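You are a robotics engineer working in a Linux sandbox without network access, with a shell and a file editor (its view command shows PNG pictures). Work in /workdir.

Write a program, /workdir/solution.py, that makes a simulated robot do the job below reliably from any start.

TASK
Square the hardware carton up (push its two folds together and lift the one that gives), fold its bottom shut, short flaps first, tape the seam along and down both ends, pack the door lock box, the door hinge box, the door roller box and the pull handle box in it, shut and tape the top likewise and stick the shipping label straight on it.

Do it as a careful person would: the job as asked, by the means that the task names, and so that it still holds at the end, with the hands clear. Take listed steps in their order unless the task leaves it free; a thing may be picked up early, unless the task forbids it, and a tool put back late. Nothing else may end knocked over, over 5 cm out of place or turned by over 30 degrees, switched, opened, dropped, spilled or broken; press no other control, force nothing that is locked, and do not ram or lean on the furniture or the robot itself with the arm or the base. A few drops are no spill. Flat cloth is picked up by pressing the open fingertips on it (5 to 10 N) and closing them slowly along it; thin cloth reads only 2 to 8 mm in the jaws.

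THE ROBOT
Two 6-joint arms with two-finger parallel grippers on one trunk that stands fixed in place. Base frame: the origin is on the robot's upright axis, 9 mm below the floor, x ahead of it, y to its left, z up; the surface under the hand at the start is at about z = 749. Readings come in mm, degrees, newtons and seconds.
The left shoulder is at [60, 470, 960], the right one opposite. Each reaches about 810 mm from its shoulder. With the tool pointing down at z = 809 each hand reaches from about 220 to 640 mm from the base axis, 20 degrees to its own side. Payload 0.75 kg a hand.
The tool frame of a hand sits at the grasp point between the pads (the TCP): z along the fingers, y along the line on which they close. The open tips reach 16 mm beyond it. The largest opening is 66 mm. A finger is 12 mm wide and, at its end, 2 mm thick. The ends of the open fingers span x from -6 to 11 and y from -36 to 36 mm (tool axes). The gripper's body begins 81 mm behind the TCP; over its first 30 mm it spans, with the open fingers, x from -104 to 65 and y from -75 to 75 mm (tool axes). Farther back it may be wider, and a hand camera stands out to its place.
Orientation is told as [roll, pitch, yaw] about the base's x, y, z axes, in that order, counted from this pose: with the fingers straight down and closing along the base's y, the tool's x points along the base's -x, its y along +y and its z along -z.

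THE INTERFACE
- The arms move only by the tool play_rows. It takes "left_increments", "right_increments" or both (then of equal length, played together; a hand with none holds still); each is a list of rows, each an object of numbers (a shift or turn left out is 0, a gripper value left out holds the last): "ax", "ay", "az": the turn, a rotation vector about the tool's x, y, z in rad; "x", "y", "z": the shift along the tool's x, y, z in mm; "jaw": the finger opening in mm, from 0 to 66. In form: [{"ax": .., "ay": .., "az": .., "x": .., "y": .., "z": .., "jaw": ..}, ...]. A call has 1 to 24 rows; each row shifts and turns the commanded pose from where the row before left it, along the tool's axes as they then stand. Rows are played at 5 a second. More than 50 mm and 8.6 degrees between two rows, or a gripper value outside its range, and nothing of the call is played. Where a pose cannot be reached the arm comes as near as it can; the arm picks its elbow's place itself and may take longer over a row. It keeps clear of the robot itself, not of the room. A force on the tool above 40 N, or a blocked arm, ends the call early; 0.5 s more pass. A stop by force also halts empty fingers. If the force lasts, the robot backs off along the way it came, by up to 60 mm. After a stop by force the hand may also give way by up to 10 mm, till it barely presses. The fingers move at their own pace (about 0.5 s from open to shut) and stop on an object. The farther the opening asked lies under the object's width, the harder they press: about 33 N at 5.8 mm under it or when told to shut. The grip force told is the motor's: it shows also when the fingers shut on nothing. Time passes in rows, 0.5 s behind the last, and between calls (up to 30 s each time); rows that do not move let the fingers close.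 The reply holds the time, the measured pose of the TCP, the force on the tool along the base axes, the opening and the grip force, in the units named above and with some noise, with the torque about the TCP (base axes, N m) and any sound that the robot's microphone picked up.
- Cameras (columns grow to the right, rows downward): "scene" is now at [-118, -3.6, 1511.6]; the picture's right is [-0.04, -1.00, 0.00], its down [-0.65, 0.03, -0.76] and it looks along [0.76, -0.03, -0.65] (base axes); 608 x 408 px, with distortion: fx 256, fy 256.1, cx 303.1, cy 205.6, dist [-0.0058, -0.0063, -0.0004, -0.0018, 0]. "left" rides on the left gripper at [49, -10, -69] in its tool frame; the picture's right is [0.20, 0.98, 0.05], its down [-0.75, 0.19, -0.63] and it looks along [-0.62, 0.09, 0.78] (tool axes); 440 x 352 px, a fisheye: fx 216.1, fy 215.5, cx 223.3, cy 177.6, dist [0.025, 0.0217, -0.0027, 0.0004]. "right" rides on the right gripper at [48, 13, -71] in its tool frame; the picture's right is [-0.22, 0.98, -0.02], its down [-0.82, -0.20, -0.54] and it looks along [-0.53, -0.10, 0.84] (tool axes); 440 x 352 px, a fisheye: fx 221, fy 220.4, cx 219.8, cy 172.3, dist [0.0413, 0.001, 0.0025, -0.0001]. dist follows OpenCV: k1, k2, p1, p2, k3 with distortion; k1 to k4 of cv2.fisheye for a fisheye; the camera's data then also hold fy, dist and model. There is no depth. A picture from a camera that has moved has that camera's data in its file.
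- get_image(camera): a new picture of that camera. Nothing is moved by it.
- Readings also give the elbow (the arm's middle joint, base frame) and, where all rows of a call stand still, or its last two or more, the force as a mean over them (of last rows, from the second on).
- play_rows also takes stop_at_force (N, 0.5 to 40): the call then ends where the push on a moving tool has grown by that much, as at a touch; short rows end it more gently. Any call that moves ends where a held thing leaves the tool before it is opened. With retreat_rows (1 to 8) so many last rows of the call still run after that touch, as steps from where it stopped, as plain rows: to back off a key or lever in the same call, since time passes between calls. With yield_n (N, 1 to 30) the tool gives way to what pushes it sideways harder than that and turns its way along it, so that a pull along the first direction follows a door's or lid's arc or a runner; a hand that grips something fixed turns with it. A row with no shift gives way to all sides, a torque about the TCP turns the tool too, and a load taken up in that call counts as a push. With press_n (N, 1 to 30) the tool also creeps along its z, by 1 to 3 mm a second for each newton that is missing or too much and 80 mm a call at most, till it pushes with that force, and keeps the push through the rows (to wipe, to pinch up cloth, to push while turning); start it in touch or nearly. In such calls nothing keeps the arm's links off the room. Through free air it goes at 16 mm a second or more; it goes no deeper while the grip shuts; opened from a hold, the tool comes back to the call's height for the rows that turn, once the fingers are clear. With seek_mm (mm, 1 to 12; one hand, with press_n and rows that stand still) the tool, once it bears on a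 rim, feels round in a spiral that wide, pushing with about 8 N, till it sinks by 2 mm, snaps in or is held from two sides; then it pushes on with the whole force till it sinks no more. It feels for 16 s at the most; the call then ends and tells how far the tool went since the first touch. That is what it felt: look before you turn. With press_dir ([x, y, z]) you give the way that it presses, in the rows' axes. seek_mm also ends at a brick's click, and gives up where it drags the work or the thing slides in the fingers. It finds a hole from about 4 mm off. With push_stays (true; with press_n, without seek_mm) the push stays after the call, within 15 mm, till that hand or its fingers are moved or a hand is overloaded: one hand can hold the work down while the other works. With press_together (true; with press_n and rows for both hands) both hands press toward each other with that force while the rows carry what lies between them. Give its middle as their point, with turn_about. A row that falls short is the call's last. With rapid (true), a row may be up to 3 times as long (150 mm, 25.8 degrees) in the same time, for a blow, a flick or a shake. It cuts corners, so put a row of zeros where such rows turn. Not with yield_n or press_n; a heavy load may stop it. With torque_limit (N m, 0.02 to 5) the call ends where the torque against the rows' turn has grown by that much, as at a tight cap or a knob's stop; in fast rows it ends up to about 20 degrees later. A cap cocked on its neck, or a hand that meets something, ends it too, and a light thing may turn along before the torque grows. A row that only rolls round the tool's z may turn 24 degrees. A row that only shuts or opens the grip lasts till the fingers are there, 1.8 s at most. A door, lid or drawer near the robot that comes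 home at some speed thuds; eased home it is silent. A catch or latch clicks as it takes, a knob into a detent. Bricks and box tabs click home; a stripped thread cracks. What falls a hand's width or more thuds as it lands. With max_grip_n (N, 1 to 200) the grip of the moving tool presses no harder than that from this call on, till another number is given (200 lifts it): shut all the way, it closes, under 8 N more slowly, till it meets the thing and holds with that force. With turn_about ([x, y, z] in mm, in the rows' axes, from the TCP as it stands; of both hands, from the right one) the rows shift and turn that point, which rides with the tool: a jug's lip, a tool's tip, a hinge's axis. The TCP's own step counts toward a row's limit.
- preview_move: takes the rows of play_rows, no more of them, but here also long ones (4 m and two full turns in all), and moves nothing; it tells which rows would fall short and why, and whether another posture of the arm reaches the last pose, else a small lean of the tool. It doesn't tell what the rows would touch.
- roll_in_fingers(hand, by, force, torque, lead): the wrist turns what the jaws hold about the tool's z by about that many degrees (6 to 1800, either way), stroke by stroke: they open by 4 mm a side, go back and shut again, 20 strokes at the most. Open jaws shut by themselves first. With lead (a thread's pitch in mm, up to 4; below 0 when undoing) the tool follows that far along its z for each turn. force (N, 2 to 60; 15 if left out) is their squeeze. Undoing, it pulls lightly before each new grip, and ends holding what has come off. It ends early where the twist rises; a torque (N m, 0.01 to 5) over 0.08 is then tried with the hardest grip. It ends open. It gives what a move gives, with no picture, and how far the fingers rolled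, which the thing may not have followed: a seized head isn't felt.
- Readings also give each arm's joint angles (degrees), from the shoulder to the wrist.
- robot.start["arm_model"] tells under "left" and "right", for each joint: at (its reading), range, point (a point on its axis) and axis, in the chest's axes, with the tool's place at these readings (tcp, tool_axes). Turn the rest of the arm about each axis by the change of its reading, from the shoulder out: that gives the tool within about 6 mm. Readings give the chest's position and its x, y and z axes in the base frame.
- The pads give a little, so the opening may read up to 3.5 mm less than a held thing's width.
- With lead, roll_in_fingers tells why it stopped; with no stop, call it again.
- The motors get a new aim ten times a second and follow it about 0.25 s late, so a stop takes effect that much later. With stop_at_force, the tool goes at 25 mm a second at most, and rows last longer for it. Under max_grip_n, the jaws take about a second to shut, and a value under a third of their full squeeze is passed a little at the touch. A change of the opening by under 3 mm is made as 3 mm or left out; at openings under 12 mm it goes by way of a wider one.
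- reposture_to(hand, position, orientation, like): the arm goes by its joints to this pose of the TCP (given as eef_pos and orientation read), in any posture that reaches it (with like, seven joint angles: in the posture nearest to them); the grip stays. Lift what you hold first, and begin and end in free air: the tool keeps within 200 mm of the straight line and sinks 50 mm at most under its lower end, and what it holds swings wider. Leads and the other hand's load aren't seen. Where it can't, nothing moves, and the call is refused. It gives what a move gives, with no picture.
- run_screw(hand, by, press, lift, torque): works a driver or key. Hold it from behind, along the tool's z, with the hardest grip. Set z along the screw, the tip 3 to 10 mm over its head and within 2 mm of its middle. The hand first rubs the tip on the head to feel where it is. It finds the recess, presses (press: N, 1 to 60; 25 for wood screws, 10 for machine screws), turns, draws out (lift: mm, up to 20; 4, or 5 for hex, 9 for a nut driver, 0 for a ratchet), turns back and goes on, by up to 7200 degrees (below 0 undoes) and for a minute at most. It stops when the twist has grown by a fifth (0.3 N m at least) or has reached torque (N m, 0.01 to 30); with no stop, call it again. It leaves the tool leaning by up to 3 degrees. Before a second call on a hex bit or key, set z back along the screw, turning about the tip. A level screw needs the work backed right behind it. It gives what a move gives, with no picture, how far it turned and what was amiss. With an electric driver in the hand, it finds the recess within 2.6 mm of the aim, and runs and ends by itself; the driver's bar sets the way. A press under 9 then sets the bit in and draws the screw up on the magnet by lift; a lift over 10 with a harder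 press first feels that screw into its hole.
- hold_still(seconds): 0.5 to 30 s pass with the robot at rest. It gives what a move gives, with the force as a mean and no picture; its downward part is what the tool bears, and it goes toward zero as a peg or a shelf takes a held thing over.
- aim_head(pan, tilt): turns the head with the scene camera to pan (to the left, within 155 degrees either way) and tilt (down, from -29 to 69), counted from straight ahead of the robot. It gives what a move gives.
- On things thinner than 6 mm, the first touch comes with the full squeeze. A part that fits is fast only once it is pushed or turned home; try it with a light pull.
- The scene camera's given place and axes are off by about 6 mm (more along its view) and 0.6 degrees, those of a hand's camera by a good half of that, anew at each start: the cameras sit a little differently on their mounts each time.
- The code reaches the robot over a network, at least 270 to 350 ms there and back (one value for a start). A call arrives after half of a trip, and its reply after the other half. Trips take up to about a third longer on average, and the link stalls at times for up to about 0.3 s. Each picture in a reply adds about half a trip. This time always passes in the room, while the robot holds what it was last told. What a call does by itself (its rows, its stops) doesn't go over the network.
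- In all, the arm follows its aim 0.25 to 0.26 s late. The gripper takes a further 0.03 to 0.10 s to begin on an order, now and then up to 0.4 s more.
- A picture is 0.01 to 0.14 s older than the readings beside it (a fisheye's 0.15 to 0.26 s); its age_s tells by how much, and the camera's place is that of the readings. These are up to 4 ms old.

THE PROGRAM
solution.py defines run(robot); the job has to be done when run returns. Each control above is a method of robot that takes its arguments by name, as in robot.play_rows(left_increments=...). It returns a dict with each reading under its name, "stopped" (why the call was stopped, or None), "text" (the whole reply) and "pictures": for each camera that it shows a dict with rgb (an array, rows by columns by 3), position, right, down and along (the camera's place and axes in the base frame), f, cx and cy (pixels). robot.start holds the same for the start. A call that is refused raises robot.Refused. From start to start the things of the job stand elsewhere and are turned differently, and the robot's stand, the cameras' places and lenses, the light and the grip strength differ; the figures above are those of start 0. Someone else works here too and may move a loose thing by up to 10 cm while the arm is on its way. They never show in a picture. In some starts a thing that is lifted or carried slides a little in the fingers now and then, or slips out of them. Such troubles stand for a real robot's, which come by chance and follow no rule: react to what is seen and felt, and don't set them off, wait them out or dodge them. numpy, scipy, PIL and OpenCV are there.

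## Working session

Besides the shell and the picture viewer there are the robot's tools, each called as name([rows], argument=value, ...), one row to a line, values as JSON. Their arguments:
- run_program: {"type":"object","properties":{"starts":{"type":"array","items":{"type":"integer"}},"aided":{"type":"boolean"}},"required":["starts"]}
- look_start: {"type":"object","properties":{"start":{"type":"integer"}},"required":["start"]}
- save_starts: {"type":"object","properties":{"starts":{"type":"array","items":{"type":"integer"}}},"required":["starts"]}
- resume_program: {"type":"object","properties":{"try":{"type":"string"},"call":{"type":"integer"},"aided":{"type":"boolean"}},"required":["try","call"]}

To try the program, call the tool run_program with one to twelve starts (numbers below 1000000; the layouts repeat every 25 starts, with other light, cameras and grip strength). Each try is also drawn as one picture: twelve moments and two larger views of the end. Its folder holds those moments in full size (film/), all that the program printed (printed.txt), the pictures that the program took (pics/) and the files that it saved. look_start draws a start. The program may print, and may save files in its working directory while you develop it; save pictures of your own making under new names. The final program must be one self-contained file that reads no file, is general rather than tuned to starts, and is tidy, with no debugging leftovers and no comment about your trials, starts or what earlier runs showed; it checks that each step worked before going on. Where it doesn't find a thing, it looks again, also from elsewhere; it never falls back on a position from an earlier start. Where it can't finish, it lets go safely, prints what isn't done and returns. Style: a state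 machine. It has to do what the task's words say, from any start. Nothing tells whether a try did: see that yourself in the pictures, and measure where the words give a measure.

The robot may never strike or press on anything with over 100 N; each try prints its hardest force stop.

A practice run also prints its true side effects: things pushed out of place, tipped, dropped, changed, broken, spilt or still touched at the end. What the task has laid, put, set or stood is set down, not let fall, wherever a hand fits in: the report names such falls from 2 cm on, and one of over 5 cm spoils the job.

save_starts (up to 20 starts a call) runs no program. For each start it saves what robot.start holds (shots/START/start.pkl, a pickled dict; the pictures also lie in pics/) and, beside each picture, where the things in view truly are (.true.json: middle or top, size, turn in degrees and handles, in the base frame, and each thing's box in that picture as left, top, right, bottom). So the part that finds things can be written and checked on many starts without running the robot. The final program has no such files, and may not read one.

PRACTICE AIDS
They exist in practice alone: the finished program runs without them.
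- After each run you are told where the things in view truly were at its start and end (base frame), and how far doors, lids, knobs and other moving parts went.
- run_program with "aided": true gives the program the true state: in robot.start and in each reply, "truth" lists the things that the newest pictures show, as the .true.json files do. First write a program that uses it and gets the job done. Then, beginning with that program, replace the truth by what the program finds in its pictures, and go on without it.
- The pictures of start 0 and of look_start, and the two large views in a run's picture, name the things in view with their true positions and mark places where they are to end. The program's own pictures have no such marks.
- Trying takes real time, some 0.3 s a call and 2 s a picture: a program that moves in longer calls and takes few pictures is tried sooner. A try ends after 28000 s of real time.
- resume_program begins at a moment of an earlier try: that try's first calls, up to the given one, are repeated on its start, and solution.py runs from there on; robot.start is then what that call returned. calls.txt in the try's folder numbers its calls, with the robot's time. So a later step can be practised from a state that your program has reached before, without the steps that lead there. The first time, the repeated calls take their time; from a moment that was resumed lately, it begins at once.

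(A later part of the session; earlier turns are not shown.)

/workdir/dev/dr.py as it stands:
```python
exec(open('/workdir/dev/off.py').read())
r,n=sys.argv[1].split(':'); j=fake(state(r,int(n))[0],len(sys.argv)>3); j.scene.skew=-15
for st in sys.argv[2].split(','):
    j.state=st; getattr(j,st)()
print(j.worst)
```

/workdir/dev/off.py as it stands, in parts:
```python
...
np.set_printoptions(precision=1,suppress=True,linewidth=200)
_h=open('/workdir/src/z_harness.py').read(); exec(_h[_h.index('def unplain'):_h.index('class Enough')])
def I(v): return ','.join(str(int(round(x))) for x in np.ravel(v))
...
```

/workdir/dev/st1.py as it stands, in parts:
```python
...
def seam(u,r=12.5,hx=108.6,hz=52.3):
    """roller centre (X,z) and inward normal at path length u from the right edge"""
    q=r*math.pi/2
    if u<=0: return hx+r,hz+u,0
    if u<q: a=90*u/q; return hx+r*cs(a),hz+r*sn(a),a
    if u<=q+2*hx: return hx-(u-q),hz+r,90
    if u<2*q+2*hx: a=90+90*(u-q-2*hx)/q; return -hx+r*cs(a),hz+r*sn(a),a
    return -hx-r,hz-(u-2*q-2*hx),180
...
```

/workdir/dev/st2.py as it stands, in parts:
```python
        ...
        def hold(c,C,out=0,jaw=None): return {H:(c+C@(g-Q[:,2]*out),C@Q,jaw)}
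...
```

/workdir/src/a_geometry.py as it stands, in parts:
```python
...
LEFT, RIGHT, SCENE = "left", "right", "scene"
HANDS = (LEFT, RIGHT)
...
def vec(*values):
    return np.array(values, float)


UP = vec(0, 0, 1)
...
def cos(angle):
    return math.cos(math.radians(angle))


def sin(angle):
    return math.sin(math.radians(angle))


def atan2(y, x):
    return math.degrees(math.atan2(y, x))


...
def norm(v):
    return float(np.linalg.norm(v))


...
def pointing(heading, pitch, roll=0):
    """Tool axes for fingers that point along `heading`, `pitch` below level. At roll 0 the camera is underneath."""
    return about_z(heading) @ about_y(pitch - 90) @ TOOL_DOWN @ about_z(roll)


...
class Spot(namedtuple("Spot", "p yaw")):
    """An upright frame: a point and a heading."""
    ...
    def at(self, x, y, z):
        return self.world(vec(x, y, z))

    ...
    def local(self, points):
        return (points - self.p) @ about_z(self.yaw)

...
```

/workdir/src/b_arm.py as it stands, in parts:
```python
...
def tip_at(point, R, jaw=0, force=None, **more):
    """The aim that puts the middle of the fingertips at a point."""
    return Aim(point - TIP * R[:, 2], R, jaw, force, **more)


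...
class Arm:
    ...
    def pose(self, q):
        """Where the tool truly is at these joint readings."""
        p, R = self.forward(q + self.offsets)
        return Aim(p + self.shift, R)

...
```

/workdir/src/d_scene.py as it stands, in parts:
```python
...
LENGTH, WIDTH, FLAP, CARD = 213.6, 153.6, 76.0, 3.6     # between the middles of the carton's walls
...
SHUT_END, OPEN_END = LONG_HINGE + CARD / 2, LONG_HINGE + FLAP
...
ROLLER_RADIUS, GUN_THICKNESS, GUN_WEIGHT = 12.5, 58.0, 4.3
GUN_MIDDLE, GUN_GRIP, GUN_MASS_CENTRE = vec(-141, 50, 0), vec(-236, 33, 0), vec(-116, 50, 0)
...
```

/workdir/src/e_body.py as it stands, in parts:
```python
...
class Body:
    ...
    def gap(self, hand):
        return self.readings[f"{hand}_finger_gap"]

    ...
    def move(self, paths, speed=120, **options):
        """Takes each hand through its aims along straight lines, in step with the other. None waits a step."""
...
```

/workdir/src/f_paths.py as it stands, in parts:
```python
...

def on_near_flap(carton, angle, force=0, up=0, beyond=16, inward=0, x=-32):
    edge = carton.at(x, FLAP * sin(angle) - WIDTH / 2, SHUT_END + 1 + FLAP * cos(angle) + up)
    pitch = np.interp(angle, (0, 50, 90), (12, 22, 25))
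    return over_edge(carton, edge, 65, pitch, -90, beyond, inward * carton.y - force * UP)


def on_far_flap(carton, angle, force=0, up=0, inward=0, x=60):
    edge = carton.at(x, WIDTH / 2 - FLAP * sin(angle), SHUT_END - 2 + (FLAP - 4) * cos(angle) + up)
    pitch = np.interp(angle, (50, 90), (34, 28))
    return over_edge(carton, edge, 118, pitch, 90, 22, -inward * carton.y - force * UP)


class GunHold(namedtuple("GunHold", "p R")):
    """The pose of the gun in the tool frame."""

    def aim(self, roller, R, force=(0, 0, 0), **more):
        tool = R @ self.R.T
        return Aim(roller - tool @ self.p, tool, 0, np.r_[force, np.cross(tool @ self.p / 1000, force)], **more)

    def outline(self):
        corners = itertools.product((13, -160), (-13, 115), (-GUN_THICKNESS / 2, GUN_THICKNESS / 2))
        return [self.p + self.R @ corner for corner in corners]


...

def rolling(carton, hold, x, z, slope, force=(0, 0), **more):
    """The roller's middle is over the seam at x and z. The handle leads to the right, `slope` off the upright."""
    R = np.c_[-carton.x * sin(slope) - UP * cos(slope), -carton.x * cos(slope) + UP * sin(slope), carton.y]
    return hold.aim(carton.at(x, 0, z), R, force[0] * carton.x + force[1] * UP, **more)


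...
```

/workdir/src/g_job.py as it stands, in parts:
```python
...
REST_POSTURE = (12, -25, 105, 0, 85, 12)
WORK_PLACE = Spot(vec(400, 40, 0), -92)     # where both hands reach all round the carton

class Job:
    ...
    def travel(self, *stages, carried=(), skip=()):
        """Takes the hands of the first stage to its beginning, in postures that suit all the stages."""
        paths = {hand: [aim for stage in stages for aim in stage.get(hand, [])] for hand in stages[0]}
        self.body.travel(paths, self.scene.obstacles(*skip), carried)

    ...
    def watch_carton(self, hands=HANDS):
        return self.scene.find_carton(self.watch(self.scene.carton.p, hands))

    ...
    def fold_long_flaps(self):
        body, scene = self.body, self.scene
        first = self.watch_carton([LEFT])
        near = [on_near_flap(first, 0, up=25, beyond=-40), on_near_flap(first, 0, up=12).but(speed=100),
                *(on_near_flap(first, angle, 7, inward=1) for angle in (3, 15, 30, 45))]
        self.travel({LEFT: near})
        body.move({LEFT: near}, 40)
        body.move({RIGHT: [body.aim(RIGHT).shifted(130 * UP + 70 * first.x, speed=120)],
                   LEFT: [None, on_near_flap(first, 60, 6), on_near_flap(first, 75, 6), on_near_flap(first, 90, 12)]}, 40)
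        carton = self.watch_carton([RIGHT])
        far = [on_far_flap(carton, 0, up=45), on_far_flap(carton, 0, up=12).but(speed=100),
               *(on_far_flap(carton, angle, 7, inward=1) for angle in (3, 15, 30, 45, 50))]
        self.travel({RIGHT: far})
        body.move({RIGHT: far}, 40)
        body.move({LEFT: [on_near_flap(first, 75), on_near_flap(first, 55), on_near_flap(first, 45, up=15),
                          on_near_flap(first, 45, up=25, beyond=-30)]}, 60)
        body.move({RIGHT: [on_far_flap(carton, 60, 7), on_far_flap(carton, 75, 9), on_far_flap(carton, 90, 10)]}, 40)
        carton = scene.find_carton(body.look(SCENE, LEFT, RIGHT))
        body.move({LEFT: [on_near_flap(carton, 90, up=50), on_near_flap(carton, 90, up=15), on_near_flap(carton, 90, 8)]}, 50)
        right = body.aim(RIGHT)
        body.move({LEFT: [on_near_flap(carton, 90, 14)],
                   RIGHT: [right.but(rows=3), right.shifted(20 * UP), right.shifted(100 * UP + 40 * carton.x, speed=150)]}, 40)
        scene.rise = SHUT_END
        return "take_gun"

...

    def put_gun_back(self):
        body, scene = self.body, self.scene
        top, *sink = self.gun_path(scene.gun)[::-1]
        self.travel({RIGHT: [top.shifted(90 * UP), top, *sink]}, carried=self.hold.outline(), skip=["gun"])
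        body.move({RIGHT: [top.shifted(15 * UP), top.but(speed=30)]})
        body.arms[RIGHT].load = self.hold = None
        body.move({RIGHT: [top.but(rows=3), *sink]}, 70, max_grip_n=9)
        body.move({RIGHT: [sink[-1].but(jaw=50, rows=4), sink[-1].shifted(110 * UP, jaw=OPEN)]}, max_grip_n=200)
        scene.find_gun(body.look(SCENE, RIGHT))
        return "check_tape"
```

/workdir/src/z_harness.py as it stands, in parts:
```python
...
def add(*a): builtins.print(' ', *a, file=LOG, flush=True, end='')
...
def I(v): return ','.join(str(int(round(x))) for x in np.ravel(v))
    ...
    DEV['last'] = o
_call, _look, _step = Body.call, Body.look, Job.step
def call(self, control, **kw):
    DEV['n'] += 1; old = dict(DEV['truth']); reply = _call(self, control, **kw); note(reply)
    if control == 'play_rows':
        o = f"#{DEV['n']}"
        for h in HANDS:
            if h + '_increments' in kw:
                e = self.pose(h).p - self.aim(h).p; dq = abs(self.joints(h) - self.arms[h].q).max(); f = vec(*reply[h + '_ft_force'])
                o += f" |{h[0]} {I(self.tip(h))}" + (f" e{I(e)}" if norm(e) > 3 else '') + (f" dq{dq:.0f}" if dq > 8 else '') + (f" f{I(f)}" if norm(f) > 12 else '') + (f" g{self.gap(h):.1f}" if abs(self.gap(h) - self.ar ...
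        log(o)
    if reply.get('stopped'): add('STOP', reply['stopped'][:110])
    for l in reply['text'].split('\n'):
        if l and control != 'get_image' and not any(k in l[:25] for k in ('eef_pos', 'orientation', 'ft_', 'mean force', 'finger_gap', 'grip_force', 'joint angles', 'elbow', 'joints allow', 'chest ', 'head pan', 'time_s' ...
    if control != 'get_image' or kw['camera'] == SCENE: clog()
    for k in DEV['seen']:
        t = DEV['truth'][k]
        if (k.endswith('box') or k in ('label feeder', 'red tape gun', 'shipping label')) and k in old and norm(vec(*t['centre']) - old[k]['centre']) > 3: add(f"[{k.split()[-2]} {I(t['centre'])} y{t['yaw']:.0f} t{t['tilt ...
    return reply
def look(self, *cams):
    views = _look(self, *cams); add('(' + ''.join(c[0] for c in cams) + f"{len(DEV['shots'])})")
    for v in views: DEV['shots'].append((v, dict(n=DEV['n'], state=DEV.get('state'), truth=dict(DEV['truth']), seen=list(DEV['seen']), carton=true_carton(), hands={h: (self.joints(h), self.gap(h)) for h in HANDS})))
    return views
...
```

```bash
cd /workdir && python3 - <<'E'
s=open('src/f_paths.py').read()
s=s.replace("def on_far_flap(carton, angle, force=0, up=0, inward=0, x=60):\n    edge = carton.at(x,","def on_far_flap(carton, angle, force=0, up=0, inward=0):\n    edge = carton.at(70,")
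s=s.replace("beyond=16, inward=0, x=-32):\n    edge = carton.at(x,","beyond=16, inward=0):\n    edge = carton.at(-25,")
s=s.replace('class GunHold','''def on_top(carton, x, y, force=0, up=0, push=0, **more):
    """The left fingers press on the shut carton from the robot's side, and push it along the seam."""
    return tip_at(carton.at(x, y, SHUT_END + 1 + up), pointing(carton.yaw + 55, 25, -90), 0,
                  push * carton.x - force * UP, **more)


class GunHold''')
s=s.replace('''def rolling(carton, hold, x, z, slope, force=(0, 0), **more):
    """The roller's middle is over the seam at x and z. The handle leads to the right, `slope` off the upright."""
    R = np.c_[-carton.x * sin(slope) - UP * cos(slope), -carton.x * cos(slope) + UP * sin(slope), carton.y]
    return hold.aim(carton.at(x, 0, z), R, force[0] * carton.x + force[1] * UP, **more)
''','''def rolling(carton, hold, x, drop, facing, force=0, away=0, slope=48, **more):
    """The roller bears on the seam's line at x, `drop` below the top, where the carton faces left (-90), up or right.

    The handle leads to the right, `slope` off the upright.
    """
    normal = carton.x * sin(facing) + UP * cos(facing)
    R = np.c_[-carton.x * sin(slope) - UP * cos(slope), -carton.x * cos(slope) + UP * sin(slope), carton.y]
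    return hold.aim(carton.at(x, 0, SHUT_END - drop) + (ROLLER_RADIUS + away) * normal, R, -force * normal, **more)
''')
open('src/f_paths.py','w').write(s)
s=open('src/g_job.py').read()
s=s.replace("[on_near_flap(carton, 90, up=50), on_near_flap(carton, 90, up=15), on_near_flap(carton, 90, 8)]","[on_top(carton, 10, 13, up=50), on_top(carton, 10, 13, up=15), on_top(carton, 10, 13, 8)]").replace("[on_near_flap(carton, 90, 14)]","[on_top(carton, 10, 13, 14)]")
s=s.replace('''    def put_gun_back''','''    def tape(self):
        body, scene = self.body, self.scene
        carton, edge = scene.carton, (LENGTH + CARD) / 2

        def roll(*where, **how):
            return rolling(carton, self.hold, *where, **how)

        first = [roll(-edge, -50, -90, away=35), roll(-edge, TAIL, -90, away=30, speed=80), roll(-edge, TAIL, -90),
                 roll(-edge, TAIL, -90, 5, rows=4), *(roll(-edge, 0, facing, 5, rows=2) for facing in (-90, -60, -30, 0)),
                 roll(-48, 0, 0, 6)]
        rest = [*(roll(edge, 0, facing, 5, rows=2) for facing in (0, 30, 60, 90)), roll(edge, TAIL, 90, 5)]
        cut = [roll(edge, TAIL, 90, 5, slope=30), roll(edge, TAIL, 90, 5, 5, slope=16)]
        self.travel({RIGHT: [roll(edge, -70, 0), *first, *rest, *cut]}, carried=self.hold.outline(), skip=["gun"])
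        body.look(SCENE, *HANDS)
        body.move({RIGHT: first[:2]})
        body.look(SCENE, *HANDS)
        body.move({RIGHT: first[2:4], LEFT: [None, on_top(carton, 10, 13, 14, push=-2.5)]}, 30)
        body.move({RIGHT: first[4:5]}, 30)
        body.move({RIGHT: first[5:], LEFT: [None, on_top(carton, 10, 13, 14)]}, 30)
        body.move({LEFT: [on_top(carton, 10, 13, rows=2), on_top(carton, 10, 13, up=15), on_top(carton, 0, -52, up=15),
                          on_top(carton, 0, -52, 12, rows=4)]}, 60)
        body.look(SCENE, *HANDS)
        body.move({RIGHT: rest[:1]}, 40)
        body.move({RIGHT: rest[1:4], LEFT: [None, on_top(carton, 0, -52, 14, push=2)]}, 30)
        body.move({RIGHT: rest[4:]}, 30)
        body.move({RIGHT: cut[:1]}, 60)
        body.move({RIGHT: cut[1:]}, 60)
        body.look(SCENE, *HANDS)
        body.move({RIGHT: [roll(edge, TAIL, 90, away=45, slope=25), roll(edge, -40, 90, away=70, slope=30)]}, 60)
        body.move({LEFT: [on_top(carton, 0, -52, rows=2), on_top(carton, -20, -60, up=60)]})
        return "put_gun_back"

    def put_gun_back''')
s=s.replace("WORK_PLACE = Spot","TAIL = 50                                   # length of the tape on each end wall\nWORK_PLACE = Spot")
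s+='''
    def check_tape(self):
        self.watch_carton()
        return "stick_label" if self.packed else "turn_over"
'''
open('src/g_job.py','w').write(s)
s=open('src/z_harness.py').read()
s=s.replace("_call, _look, _step =","""def true_gun(body):
    t = DEV['truth']['red tape gun']; c = vec(*t['centre']); v = vec(*t['handles'][0]) - c
    R = Rotation.align_vectors([v, body.pose(RIGHT).R[:, 1]], [vec(-93.3, -17.3, 0), vec(0, 1, 0)], weights=[np.inf, 1])[0].as_matrix()
    return c - R @ GUN_MIDDLE, R
def glog(body):
    r, G = true_gun(body); t = body.pose(RIGHT); H = t.R.T @ G; c = DEV['job'].scene.carton
    add(f"G{I(t.R.T @ (r - t.p))} a{atan2(H[0, 0], H[2, 0]):.0f}" + (f" R{I(Spot(DEV['carton'][0], c.yaw).local(r))}" if c and norm(r - c.p) < 300 else f" z{r[2]:.0f}"))
_call, _look, _step =""")
s=s.replace("        if (k.endswith('box')","        if k == 'red tape gun' and 15 < self.gap(RIGHT) < 28 and control == 'play_rows': glog(self)\n        elif (k.endswith('box')")
open('src/z_harness.py','w').write(s)
E
python3 dev/dr.py 059_start5:84 true_up,fold_short_flaps,fold_long_flaps,take_gun,tape,put_gun_back,check_tape;  ./mk resume=059_start5:84 extra=truth away state=true_up until=turn_over
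```

```text
{'true_up': [13, 10, 11], 'fold_short_flaps': [15, 11, 41], 'fold_long_flaps': [29, 8, 127], 'take_gun': [43, 6, 82], 'tape': [5, 11, 91], 'put_gun_back': [30, 6, 82], 'check_tape': [45, 5, 107]}
```

```bash
cd /workdir && ls && wc -l src/* dev/* && cat mk lg
```

```text
__pycache__
dev
lg
mk
pics
runs
shots
solution.py
src
start0
v
   156 src/a_geometry.py
   137 src/b_arm.py
    98 src/c_camera.py
    50 src/d_scene.py
   156 src/e_body.py
   174 src/f_paths.py
   349 src/g_job.py
   108 src/z_harness.py
     6 dev/an1.py
    43 dev/cal0.py
    28 dev/camlib.py
     5 dev/dr.py
    32 dev/dry.py
    42 dev/e1.py
    27 dev/e2.py
    13 dev/e3.py
    25 dev/e4.py
    20 dev/e5.py
    20 dev/e6.py
    19 dev/fitk.py
    12 dev/fitk2.py
    34 dev/fitk3.py
    25 dev/fitk4.py
    17 dev/fitk5.py
    81 dev/kin.py
     4 dev/last.sh
    21 dev/lay.py
    17 dev/lib0.py
   210 dev/lib1.py
   155 dev/lib2.py
     9 dev/mk.sh
    19 dev/mont.py
    43 dev/off.py
    17 dev/orth.py
     6 dev/p1.py
     2 dev/p2.py
     8 dev/plan1.py
     5 dev/q.py
    98 dev/st1.py
   145 dev/st2.py
    17 dev/t1.py
     8 dev/t2.py
    13 dev/t3.py
    61 dev/truepose.py
    20 dev/truth.py
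    10 dev/x.py
  2565 total
#!/usr/bin/env python3
"""mk [final] [until=a,b] [resume=RUN_startN:call] [extra=file] [away]"""
import sys,glob,pickle,py_compile
o=dict((a.split('=')+[1])[:2] for a in sys.argv[1:])
s=''.join(open(f).read() for f in sorted(glob.glob('/workdir/src/[a-y]_*.py')))
if 'final' not in o:
    r=None
    if 'resume' in o:
        d,n=o['resume'].split(':'); r=(int(n),pickle.load(open(f'/workdir/runs/{d}/states.pkl','rb'))[int(n)])
    s+=open('/workdir/src/z_harness.py').read()+f"UNTIL={o.get('until','').split(',')!r}\nAWAY={'away' in o}\nSTATE={o.get('state')!r}\nRESUME={r!r}\n"
    for f in o.get('extra','').split(','):
        if f: s+=open(f'/workdir/dev/{f}.py').read()
open('/workdir/solution.py','w').write(s); py_compile.compile('/workdir/solution.py',doraise=True)
#!/bin/bash
# lg RUN [from-pattern] [width]
for d in /workdir/runs/$1*; do echo "--- $(basename $d)"; sed -n "/${2:-== plan}/,\$p" $d/log.txt | cut -c1-${3:-170} | tr -s ' '; echo; done
```

resume_program(try="059_start5", call=84, aided=true)

```text
start 5: the program ran to its end; ended at 262 s after 36 calls; force stops 1, the hardest at 42 N; side effects: hp carton back bottom is still touched; hp carton front bottom is still touched; picture: runs/063_start5/film.png
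truly, at the start (base frame, mm): door lock box middle [633.0, 101.0, 768.0], turned -165.0 degrees; hardware carton inside top [397.0, 149.0, 828.0], turned -115.0 degrees; door hinge box middle [649.0, 233.0, 765.0], turned -65.0 degrees; door roller box middle [395.0, 355.0, 769.0], turned 97.0 degrees; pull handle box middle [326.0, 415.0, 764.0], turned 83.0 degrees; shipping label middle [549.0, -227.0, 825.0], turned -107.0 degrees; hardware carton back wall middle [373.0, -6.0, 761.0], turned to 178.0 degrees (shut 90.0, open 0.0); hardware carton back top flap middle [454.0, -43.0, 761.0], turned to 0.0 degrees (shut 90.0, open 0.0); hardware carton back bottom flap middle [293.0, 32.0, 761.0], turned to 0.0 degrees (shut 90.0, open 0.0); hardware carton left bottom flap middle [373.0, 193.0, 758.0], turned to 0.0 degrees (shut 90.0, open 0.0); hardware carton front bottom flap middle [357.0, 168.0, 752.0], turned to 0.0 degrees (shut 90.0, open 0.0); hardware carton left wall middle [450.0, 157.0, 758.0], turned to 2.0 degrees (shut 90.0, open 0.0); hardware carton front top flap middle [517.0, 92.0, 752.0], turned to 0.0 degrees (shut 90.0, open 0.0); hardware carton left top flap middle [527.0, 121.0, 758.0], turned to 0.0 degrees (shut 90.0, open 0.0); label feeder middle [574.0, -235.0, 787.0], turned -107.0 degrees; red tape gun middle [476.0, -419.0, 779.0], turned -27.0 degrees
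truly, at the end (base frame, mm): hardware carton middle [337.0, 43.0, 876.0], turned -98.0 degrees; hardware carton inside top [413.0, 33.0, 920.0], turned -98.0 degrees; door roller box middle [395.0, 355.0, 769.0], turned 97.0 degrees; pull handle box middle [326.0, 415.0, 764.0], turned 83.0 degrees; hardware carton back bottom flap middle [453.0, 34.0, 926.0], turned to 90.2 degrees (shut 90.0, open 0.0); hardware carton front bottom flap middle [375.0, 38.0, 927.0], turned to 89.1 degrees (shut 90.0, open 0.0); hardware carton front top flap middle [333.0, 44.0, 788.0], turned to -6.5 degrees (shut 90.0, open 0.0); label feeder middle [574.0, -235.0, 787.0], turned -107.0 degrees; leaflet middle [807.0, -36.0, 883.0], turned -90.0 degrees; red tape gun middle [476.0, -419.0, 779.0], turned -27.0 degrees
truly, parts that move: hardware carton back wall turns from 90 (shut) to 0 (open) degrees: 178 at the start, 76.6 to 178 on the way, 87.6 at the end; hardware carton back top flap turns from 90 (shut) to 0 (open) degrees: 0 at the start, -0.1 to 1.6 on the way, 1.6 at the end; hardware carton back bottom flap turns from 90 (shut) to 0 (open) degrees: 0 at the start, 0 to 90.3 on the way, 90.2 at the end; hardware carton left bottom flap turns from 90 (shut) to 0 (open) degrees: 0 at the start, 0 to 139.5 on the way, 90 at the end; hardware carton front bottom flap turns from 90 (shut) to 0 (open) degrees: 0 at the start, 0 to 90.3 on the way, 89.1 at the end; hardware carton left wall turns from 90 (shut) to 0 (open) degrees: 2 at the start, 2 to 103.4 on the way, 92.4 at the end; hardware carton front top flap turns from 90 (shut) to 0 (open) degrees: 0 at the start, -9.5 to 1.7 on the way, -6.5 at the end; hardware carton left top flap turns from 90 (shut) to 0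 (open) degrees: 0 at the start, 0 to 0 on the way, 0 at the end
```

```bash
cd /workdir && ./lg 063 '#' 220
```

```text
--- 063_start5
 #85 |l 295,174,1054 |r 304,-103,1052 C 408,54,876 y-92 w70 ft=2 (slr0)
 #89 |l 347,235,884 |r 469,-130,956 e2,-3,0
 #90 |l 347,236,883 e-2,0,-3 |r 469,-131,886 e1,-3,0 C 408,54,876 y-92 w70
 #91 |l 344,136,858 |r 447,-50,853 e-8,6,-4 f14,8,-6 C 396,44,876 y-95 w103
 #92 |l 319,196,886 |r 481,-119,884 e1,-2,-3 C 398,42,876 y-94 w97
 == true_up @92 t=183
 #93 |l 298,185,1051 |r 437,-77,1151 C 397,42,876 y-94 w97
 #94 |l 298,185,1051 |r 313,-90,1052 C 398,42,876 y-94 w97 (slr3)
 == fold_short_flaps @97 t=191
 #98 |l 406,165,1032 |r 389,-84,1033
 #99 |l 404,117,894 e2,8,-5 f3,-11,12 |r 393,-37,890 e0,-10,-9 f4,11,11 C 398,41,876 y-95 w91 lb=140 rb=140 C 399,41,876 y-95 w91 lb=140 rb=140
 #101 |l 404,146,1046 |r 393,-22,916 e0,-2,-5 f8,10,0 C 398,41,876 y-95 w91 lb=84 rb=102 bt=2
 == fold_long_flaps @101 t=215
 #102 |l 292,176,1054 (sl6)
 #105 |l 289,92,1024 C 398,41,876 y-95 w91 lb=84 rb=101
 #106 |l 392,59,984 C 398,40,876 y-96 w92 fb=45 lb=84 rb=101
 #107 |l 412,54,928 e-1,-4,0 f-3,4,14 |r 389,-89,1051 C 403,36,876 y-98 w92 fb=90 lb=90 rb=90 ft=-3
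 #108 |r 304,-103,1052 (sr8)
 #111 |r 490,-38,1039
 #112 |r 430,-31,971 e-2,-2,4 C 403,36,876 y-98 w92 bb=52 fb=90 lb=90 rb=90 ft=-3
 #113 |l 351,83,1009 C 402,38,876 y-98 w92 bb=54 fb=53 lb=89 rb=89 ft=-2
 #114 |r 412,-23,928 e-2,2,5 f-1,0,18 C 404,38,876 y-98 w92 bb=90 fb=89 lb=90 rb=90 ft=-3 (slr10)
 #118 |l 424,25,964 e8,-2,34 f-4,8,38 C 414,36,876 y-98 w92 bb=90 fb=90 ft=-9
 #119 |l 424,24,966 e7,-2,36 |r 418,-27,928 e9,38,-96 dq22 STOP stopped in row 3 (left hand): the force on the tool passed its limit at 42 N (the readings are from after the C 414,36,876 y-98 w92 bb=90 fb=89 ft=-7
 g_flaps / 546, in move / 526, in play / ol passed its limit at 42 N (the readings are from after the stop); the commanded pose is now the measured one
 == end t=259 cpu=1
```

```bash
cd /workdir && cat src/a_geometry.py src/b_arm.py src/d_scene.py
```

```text
"""Squares up a carton, tapes its bottom, packs four boxes, tapes the top and labels it.

The robot first calibrates its joints and cameras from its own pictures. Things are then found by fitting their
outlines to the pictures, and a state machine (class Job) does the work step by step, checking each step.
Units are mm, degrees and newtons, in the base frame.
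"""
import itertools
import math
from collections import namedtuple

import cv2
import numpy as np
from scipy.spatial.distance import cdist
from scipy.spatial.transform import Rotation

LEFT, RIGHT, SCENE = "left", "right", "scene"
HANDS = (LEFT, RIGHT)


# ---------------------------------------------------------------------------------------------------- geometry

def vec(*values):
    return np.array(values, float)


UP = vec(0, 0, 1)
TOOL_DOWN = np.diag([-1.0, 1.0, -1.0])


def cos(angle):
    return math.cos(math.radians(angle))


def sin(angle):
    return math.sin(math.radians(angle))


def atan2(y, x):
    return math.degrees(math.atan2(y, x))


def wrap(angle, period=360):
    return (angle + period / 2) % period - period / 2


def norm(v):
    return float(np.linalg.norm(v))


def unit(v):
    return np.asarray(v, float) / norm(v)


def level(heading):
    return vec(cos(heading), sin(heading), 0)


def heading_of(v):
    return atan2(v[1], v[0])


def about_x(angle):
    c, s = cos(angle), sin(angle)
    return np.array([[1, 0, 0], [0, c, -s], [0, s, c]])


def about_y(angle):
    c, s = cos(angle), sin(angle)
    return np.array([[c, 0, s], [0, 1, 0], [-s, 0, c]])


def about_z(angle):
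    c, s = cos(angle), sin(angle)
    return np.array([[c, -s, 0], [s, c, 0], [0, 0, 1]])


def from_rotvec(degrees):
    return cv2.Rodrigues(np.radians(degrees))[0]


def to_rotvec(R):
    return Rotation.from_matrix(R).as_rotvec(degrees=True)


def pointing(heading, pitch, roll=0):
    """Tool axes for fingers that point along `heading`, `pitch` below level. At roll 0 the camera is underneath."""
    return about_z(heading) @ about_y(pitch - 90) @ TOOL_DOWN @ about_z(roll)


class Aim(namedtuple("Aim", "p R jaw force speed rows", defaults=(None, None, None, 1))):
    """A pose for the tool, with the opening and the force that the hand is to exert there."""

    def shifted(self, shift, **changes):
        return self._replace(p=self.p + shift, **{"force": None, "speed": None, "rows": 1, **changes})

    def but(self, **changes):
        return self._replace(**changes)


def blend(a, b, t):
    return a[0] + (b[0] - a[0]) * t, a[1] @ from_rotvec(to_rotvec(a[1].T @ b[1]) * t)


class Spot(namedtuple("Spot", "p yaw")):
    """An upright frame: a point and a heading."""

    @property
    def x(self):
        return level(self.yaw)

    @property
    def y(self):
        return level(self.yaw + 90)

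    def at(self, x, y, z):
        return self.world(vec(x, y, z))

    def world(self, points):
        return self.p + np.asarray(points, float) @ about_z(self.yaw).T

    def local(self, points):
        return (points - self.p) @ about_z(self.yaw)

    def apart(self, other, radius=100):
        """How far a thing of this radius moves, at most, between the two spots."""
        return norm(self.p - other.p) + radius * abs(math.radians(wrap(self.yaw - other.yaw, 180)))


class Block(namedtuple("Block", "spot length width height")):
    """An obstacle that stands on its spot."""

    def distance(self, points):
        local = self.spot.local(points)
        beyond = np.c_[abs(local[:, :2]), local[:, 2]] - (self.length / 2, self.width / 2, self.height)
        return np.linalg.norm(np.maximum(beyond, 0), axis=1) + np.minimum(beyond.max(1), 0)

    def footprint(self, step=20):
        sides = (np.linspace(-size / 2, size / 2, int(size / step) + 2) for size in (self.length, self.width))
        return self.spot.world([(x, y, 0) for x, y in itertools.product(*sides)])


def clearance(points, blocks):
    return min((block.distance(points).min() for block in blocks), default=math.inf)



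def first_good(choices, merit, enough):
    """The first choice that is good enough, or else the best."""
    best, best_merit = None, -math.inf
    for choice in choices:
        value = merit(choice)
        if value >= enough:
            return choice
        if value > best_merit:
            best, best_merit = choice, value
    return best

# -------------------------------------------------------------------------------------------------------- arms

ELBOW = vec(59.55, 0, 300)
FOREARM, WRIST_TO_TCP, TIP = 300.0, 199.75, 16.0
JOINT_LOW = vec(-175, -104, 24, -175, -105, -175)
JOINT_HIGH = vec(175, 70, 170, 175, 126, 175)
STIFFNESS = np.radians([43, 265, 227, 78, 37, 10.4])    # N m per degree
SAG = vec(0, 0.1, 0.11, 0.45, 0.22, 0)                  # degrees per N m of the arm's own weight
LAG = vec(0.24, 0.58, 0.5, 0.18, 0.15, 0.32)            # degrees by which friction holds a joint back
OPEN = 66


def hand_points(pose, jaw=OPEN):
    """Points on the outside of the fingers, the gripper's rail, its cameras and the wrist."""
    fingers = [(x * wide, y * (jaw / 2 + thick), z) for x in (-1, 1) for y in (-1, 1)
               for wide, thick, z in ((6, 2, 16), (14, 15, -20), (24, 29, -55))]
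    rail = itertools.product((-20, 20), (-75, -38, 0, 38, 75), (-81, -103))
    housing = itertools.product((-104, -65), (-22, 22), (-102, -140))
    rest = [(65, -22, -80), (65, 22, -80), (30, 0, -140), (30, 0, -200), (-30, 0, -200), (0, 35, -200), (0, -35, -200)]
    return pose[0] + np.array([*fingers, *rail, *housing, *rest]) @ pose[1].T


def tip_at(point, R, jaw=0, force=None, **more):
    """The aim that puts the middle of the fingertips at a point."""
    return Aim(point - TIP * R[:, 2], R, jaw, force, **more)


def pad_at(point, R, facing, jaw, force=None, **more):
    """The aim that puts the tip of the pad which looks along `facing` at a point."""
    return tip_at(point + np.sign(R[:, 1] @ facing) * jaw / 2 * R[:, 1], R, jaw, force, **more)


class Arm:
    """One arm: its kinematics, the errors of its joint readings, and what it was last told."""

    def __init__(self, name):
        self.name = name
        self.side = 1 if name == LEFT else -1
        self.shoulder = vec(60, 470 * self.side, 960)
        self.signs = vec(-self.side, 1, 1, -self.side, 1, -self.side)
        self.offsets, self.shift = np.zeros(6), np.zeros(3)
        self.load = None                # weight of the held thing and its centre in the tool frame
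        self.jaw = OPEN
        self.q = self.sent = self.wrench = self.trend = None

    def links(self, q):
        waist = about_z(q[0])
        upper = waist @ about_y(q[1])
        fore = upper @ about_y(q[2])
        rolled = fore @ about_z(q[3])
        bent = rolled @ about_y(q[4])
        elbow = self.shoulder + upper @ ELBOW
        return waist, upper, fore, rolled, bent, bent @ about_z(q[5]), elbow, elbow + FOREARM * fore[:, 2]

    def forward(self, q):
        *_, tool, _, wrist = self.links(q)
        return wrist + WRIST_TO_TCP * tool[:, 2], tool

    def inverse(self, p, R):
        wrist = p - WRIST_TO_TCP * R[:, 2] - self.shoulder
        upper, crook = norm(ELBOW), atan2(ELBOW[0], ELBOW[2])
        cos_bend = (wrist @ wrist - upper ** 2 - FOREARM ** 2) / (2 * upper * FOREARM)
        if abs(cos_bend) > 0.998:
            return []
        bend = math.degrees(math.acos(cos_bend))
        lean = atan2(norm(wrist[:2]), wrist[2]) - atan2(FOREARM * sin(bend), upper + FOREARM * cos_bend)
        arm = vec(heading_of(wrist), lean - crook, bend + crook)
        M = (about_z(arm[0]) @ about_y(lean + bend)).T @ R
        roll, pitch, twist = heading_of(M[:, 2]), atan2(norm(M[:2, 2]), M[2, 2]), atan2(M[2, 1], -M[2, 0])
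        return [wrap(vec(*arm, roll, pitch, twist)), wrap(vec(*arm, roll + 180, -pitch, twist + 180))]

    @staticmethod
    def nearest(postures, near):
        return min((near + wrap(q - near) for q in postures), key=lambda q: abs(q - near).sum(), default=None)

    def set_offsets(self, offsets):
        """The readings are trimmed so that the joints' errors leave the tool in place at the arm's home pose."""
        home = self.shoulder + (340, 0, -60)
        self.offsets = offsets
        self.shift = home - self.forward(self.inverse(home, TOOL_DOWN)[0] + offsets)[0]

    def pose(self, q):
        """Where the tool truly is at these joint readings."""
        p, R = self.forward(q + self.offsets)
        return Aim(p + self.shift, R)

    def postures(self, pose):
        return [q - self.offsets for q in self.inverse(pose[0] - self.shift, pose[1])]

    def ease(self, aims, q):
        """The least distance, in degrees, from joint limits and from a straight wrist along a path begun at q."""
        least = math.inf
        for a, b in zip([aims[0], *aims], aims):
            count = 1 + int(max(norm(a.p - b.p) / 50, norm(a.R - b.R) / 0.3))
            for i in range(count):
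                q = self.nearest(self.postures(b if i + 1 == count else blend(a, b, (i + 1) / count)), q)
                if q is None:
                    return -99.0
                least = min(least, (q - JOINT_LOW).min(), (JOINT_HIGH - q).min(), abs(q[4]) - 6)
        return least

    def best_ease(self, aims):
        return max((self.ease(aims, q) for q in self.postures(aims[0])), default=-99.0)

    def statics(self, q):
        """The tool's Jacobian (per m and radian), and the torques of the arm's own weight."""
        waist, upper, fore, rolled, bent, tool, elbow, wrist = self.links(q)
        axes = np.array([UP, waist[:, 1], waist[:, 1], fore[:, 2], rolled[:, 1], tool[:, 2]])
        pivots = np.array([self.shoulder, self.shoulder, elbow, wrist, wrist, wrist])
        masses = ((0.799, self.shoulder + upper @ (20.7, 0, 226.5)), (0.793, elbow + fore @ (0, 0, 105.7)),
                  (0.322, elbow + rolled @ (0, 6.8, 251.3)), (0.415, wrist + bent @ (-10.6, 0, 46.7)),
                  (0.846, wrist + tool @ (-18.2, 0, 110)))
        torques = np.zeros(6)
        for joints, (mass, centre) in enumerate(masses, 2):
            lever = (centre - pivots[:joints]) / 1000
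            torques[:joints] += 9.81 * mass * (axes[:joints, 1] * lever[:, 0] - axes[:joints, 0] * lever[:, 1])
        return np.r_[np.cross(axes, (wrist + WRIST_TO_TCP * tool[:, 2] - pivots) / 1000).T, axes.T], torques

    def row_to(self, q, wrench, jaw):
        """The next row. It aims beyond q by as much as the soft joints give to weight, friction and the wrench."""
        self.trend = np.clip(self.trend + (q - self.q) * 4, -1, 1)
        self.q, self.wrench = q, wrench
        if self.load:
            weight, centre = self.load
            wrench = wrench + weight * np.r_[UP, np.cross(self.pose(q).R @ centre / 1000, UP)]
        jacobian, torques = self.statics(q + self.offsets)
        p, R = self.forward(q - SAG * torques + LAG * self.trend + jacobian.T @ wrench / STIFFNESS)
        sent_p, sent_R = self.sent
        shift, turn = sent_R.T @ (p - sent_p), to_rotvec(sent_R.T @ R)
        shift, turn = shift / max(1, norm(shift) / 49.5), turn / max(1, norm(turn) / 8.5)
        self.sent = sent_p + sent_R @ shift, sent_R @ from_rotvec(turn)
        row = dict(zip(("x", "y", "z", "ax", "ay", "az"), np.r_[shift, np.radians(turn)].tolist()))
        if jaw is not None:
            self.jaw = row["jaw"] = float(jaw)
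        return row



# ------------------------------------------------------------------------------------------------------ things

LENGTH, WIDTH, FLAP, CARD = 213.6, 153.6, 76.0, 3.6     # between the middles of the carton's walls
SHORT_HINGE, LONG_HINGE = 47.0, 50.5                    # from the middle of the walls to the flaps' creases
SHUT_END, OPEN_END = LONG_HINGE + CARD / 2, LONG_HINGE + FLAP
FLAT_HEIGHT = 9.0
BOXES = {"door hinge box": (86, 50, 30), "door lock box": (112, 52, 36),
         "door roller box": (74, 46, 38), "pull handle box": (104, 42, 28)}
# The gun's frame sits in its roller: x toward the nose, y toward the blade, z along the roller.
ROLLER_RADIUS, GUN_THICKNESS, GUN_WEIGHT = 12.5, 58.0, 4.3
GUN_MIDDLE, GUN_GRIP, GUN_MASS_CENTRE = vec(-141, 50, 0), vec(-236, 33, 0), vec(-116, 50, 0)
LABEL_LENGTH, LABEL_WIDTH = 114.0, 76.0


class Scene:
    """Where the things are."""

    def __init__(self):
        self.bench = None
        self.boxes = {}
        self.flat = self.tube = self.carton = self.gun = self.label = self.leaflet = None

    def on_bench(self, spot, x=0, y=0):
        return Spot(vec(*spot.at(x, y, 0)[:2], self.bench), spot.yaw)

    def fixtures(self):
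        """What has to stay where it is."""
        return [Block(Spot(vec(0, 0, 0), 0), 360, 1400, 833), self.leaflet,
                Block(self.on_bench(self.label, 14), 146, 124, 77)]

    def gun_block(self):
        return Block(self.on_bench(self.gun, *GUN_MIDDLE[:2]), 310, 128, GUN_THICKNESS)

    def carton_block(self):
        if self.carton:
            return Block(self.on_bench(self.carton), LENGTH + 10, WIDTH + 10, self.carton.p[2] - self.bench + self.rise)
        if self.tube:
            return Block(self.on_bench(self.tube), LENGTH + 30, 2 * OPEN_END, WIDTH + CARD)
        return flat_block(self.flat)

    def obstacles(self, *skip):
        things = {"bench": Block(Spot(vec(0, 0, 0), 0), 4000, 4000, self.bench), "gun": self.gun_block(),
                  "carton": self.carton_block(), **self.boxes}
        return self.fixtures() + [block for name, block in things.items() if name not in skip]


def flat_block(flat):
    return Block(flat, LENGTH + WIDTH, 2 * OPEN_END, FLAT_HEIGHT)
```

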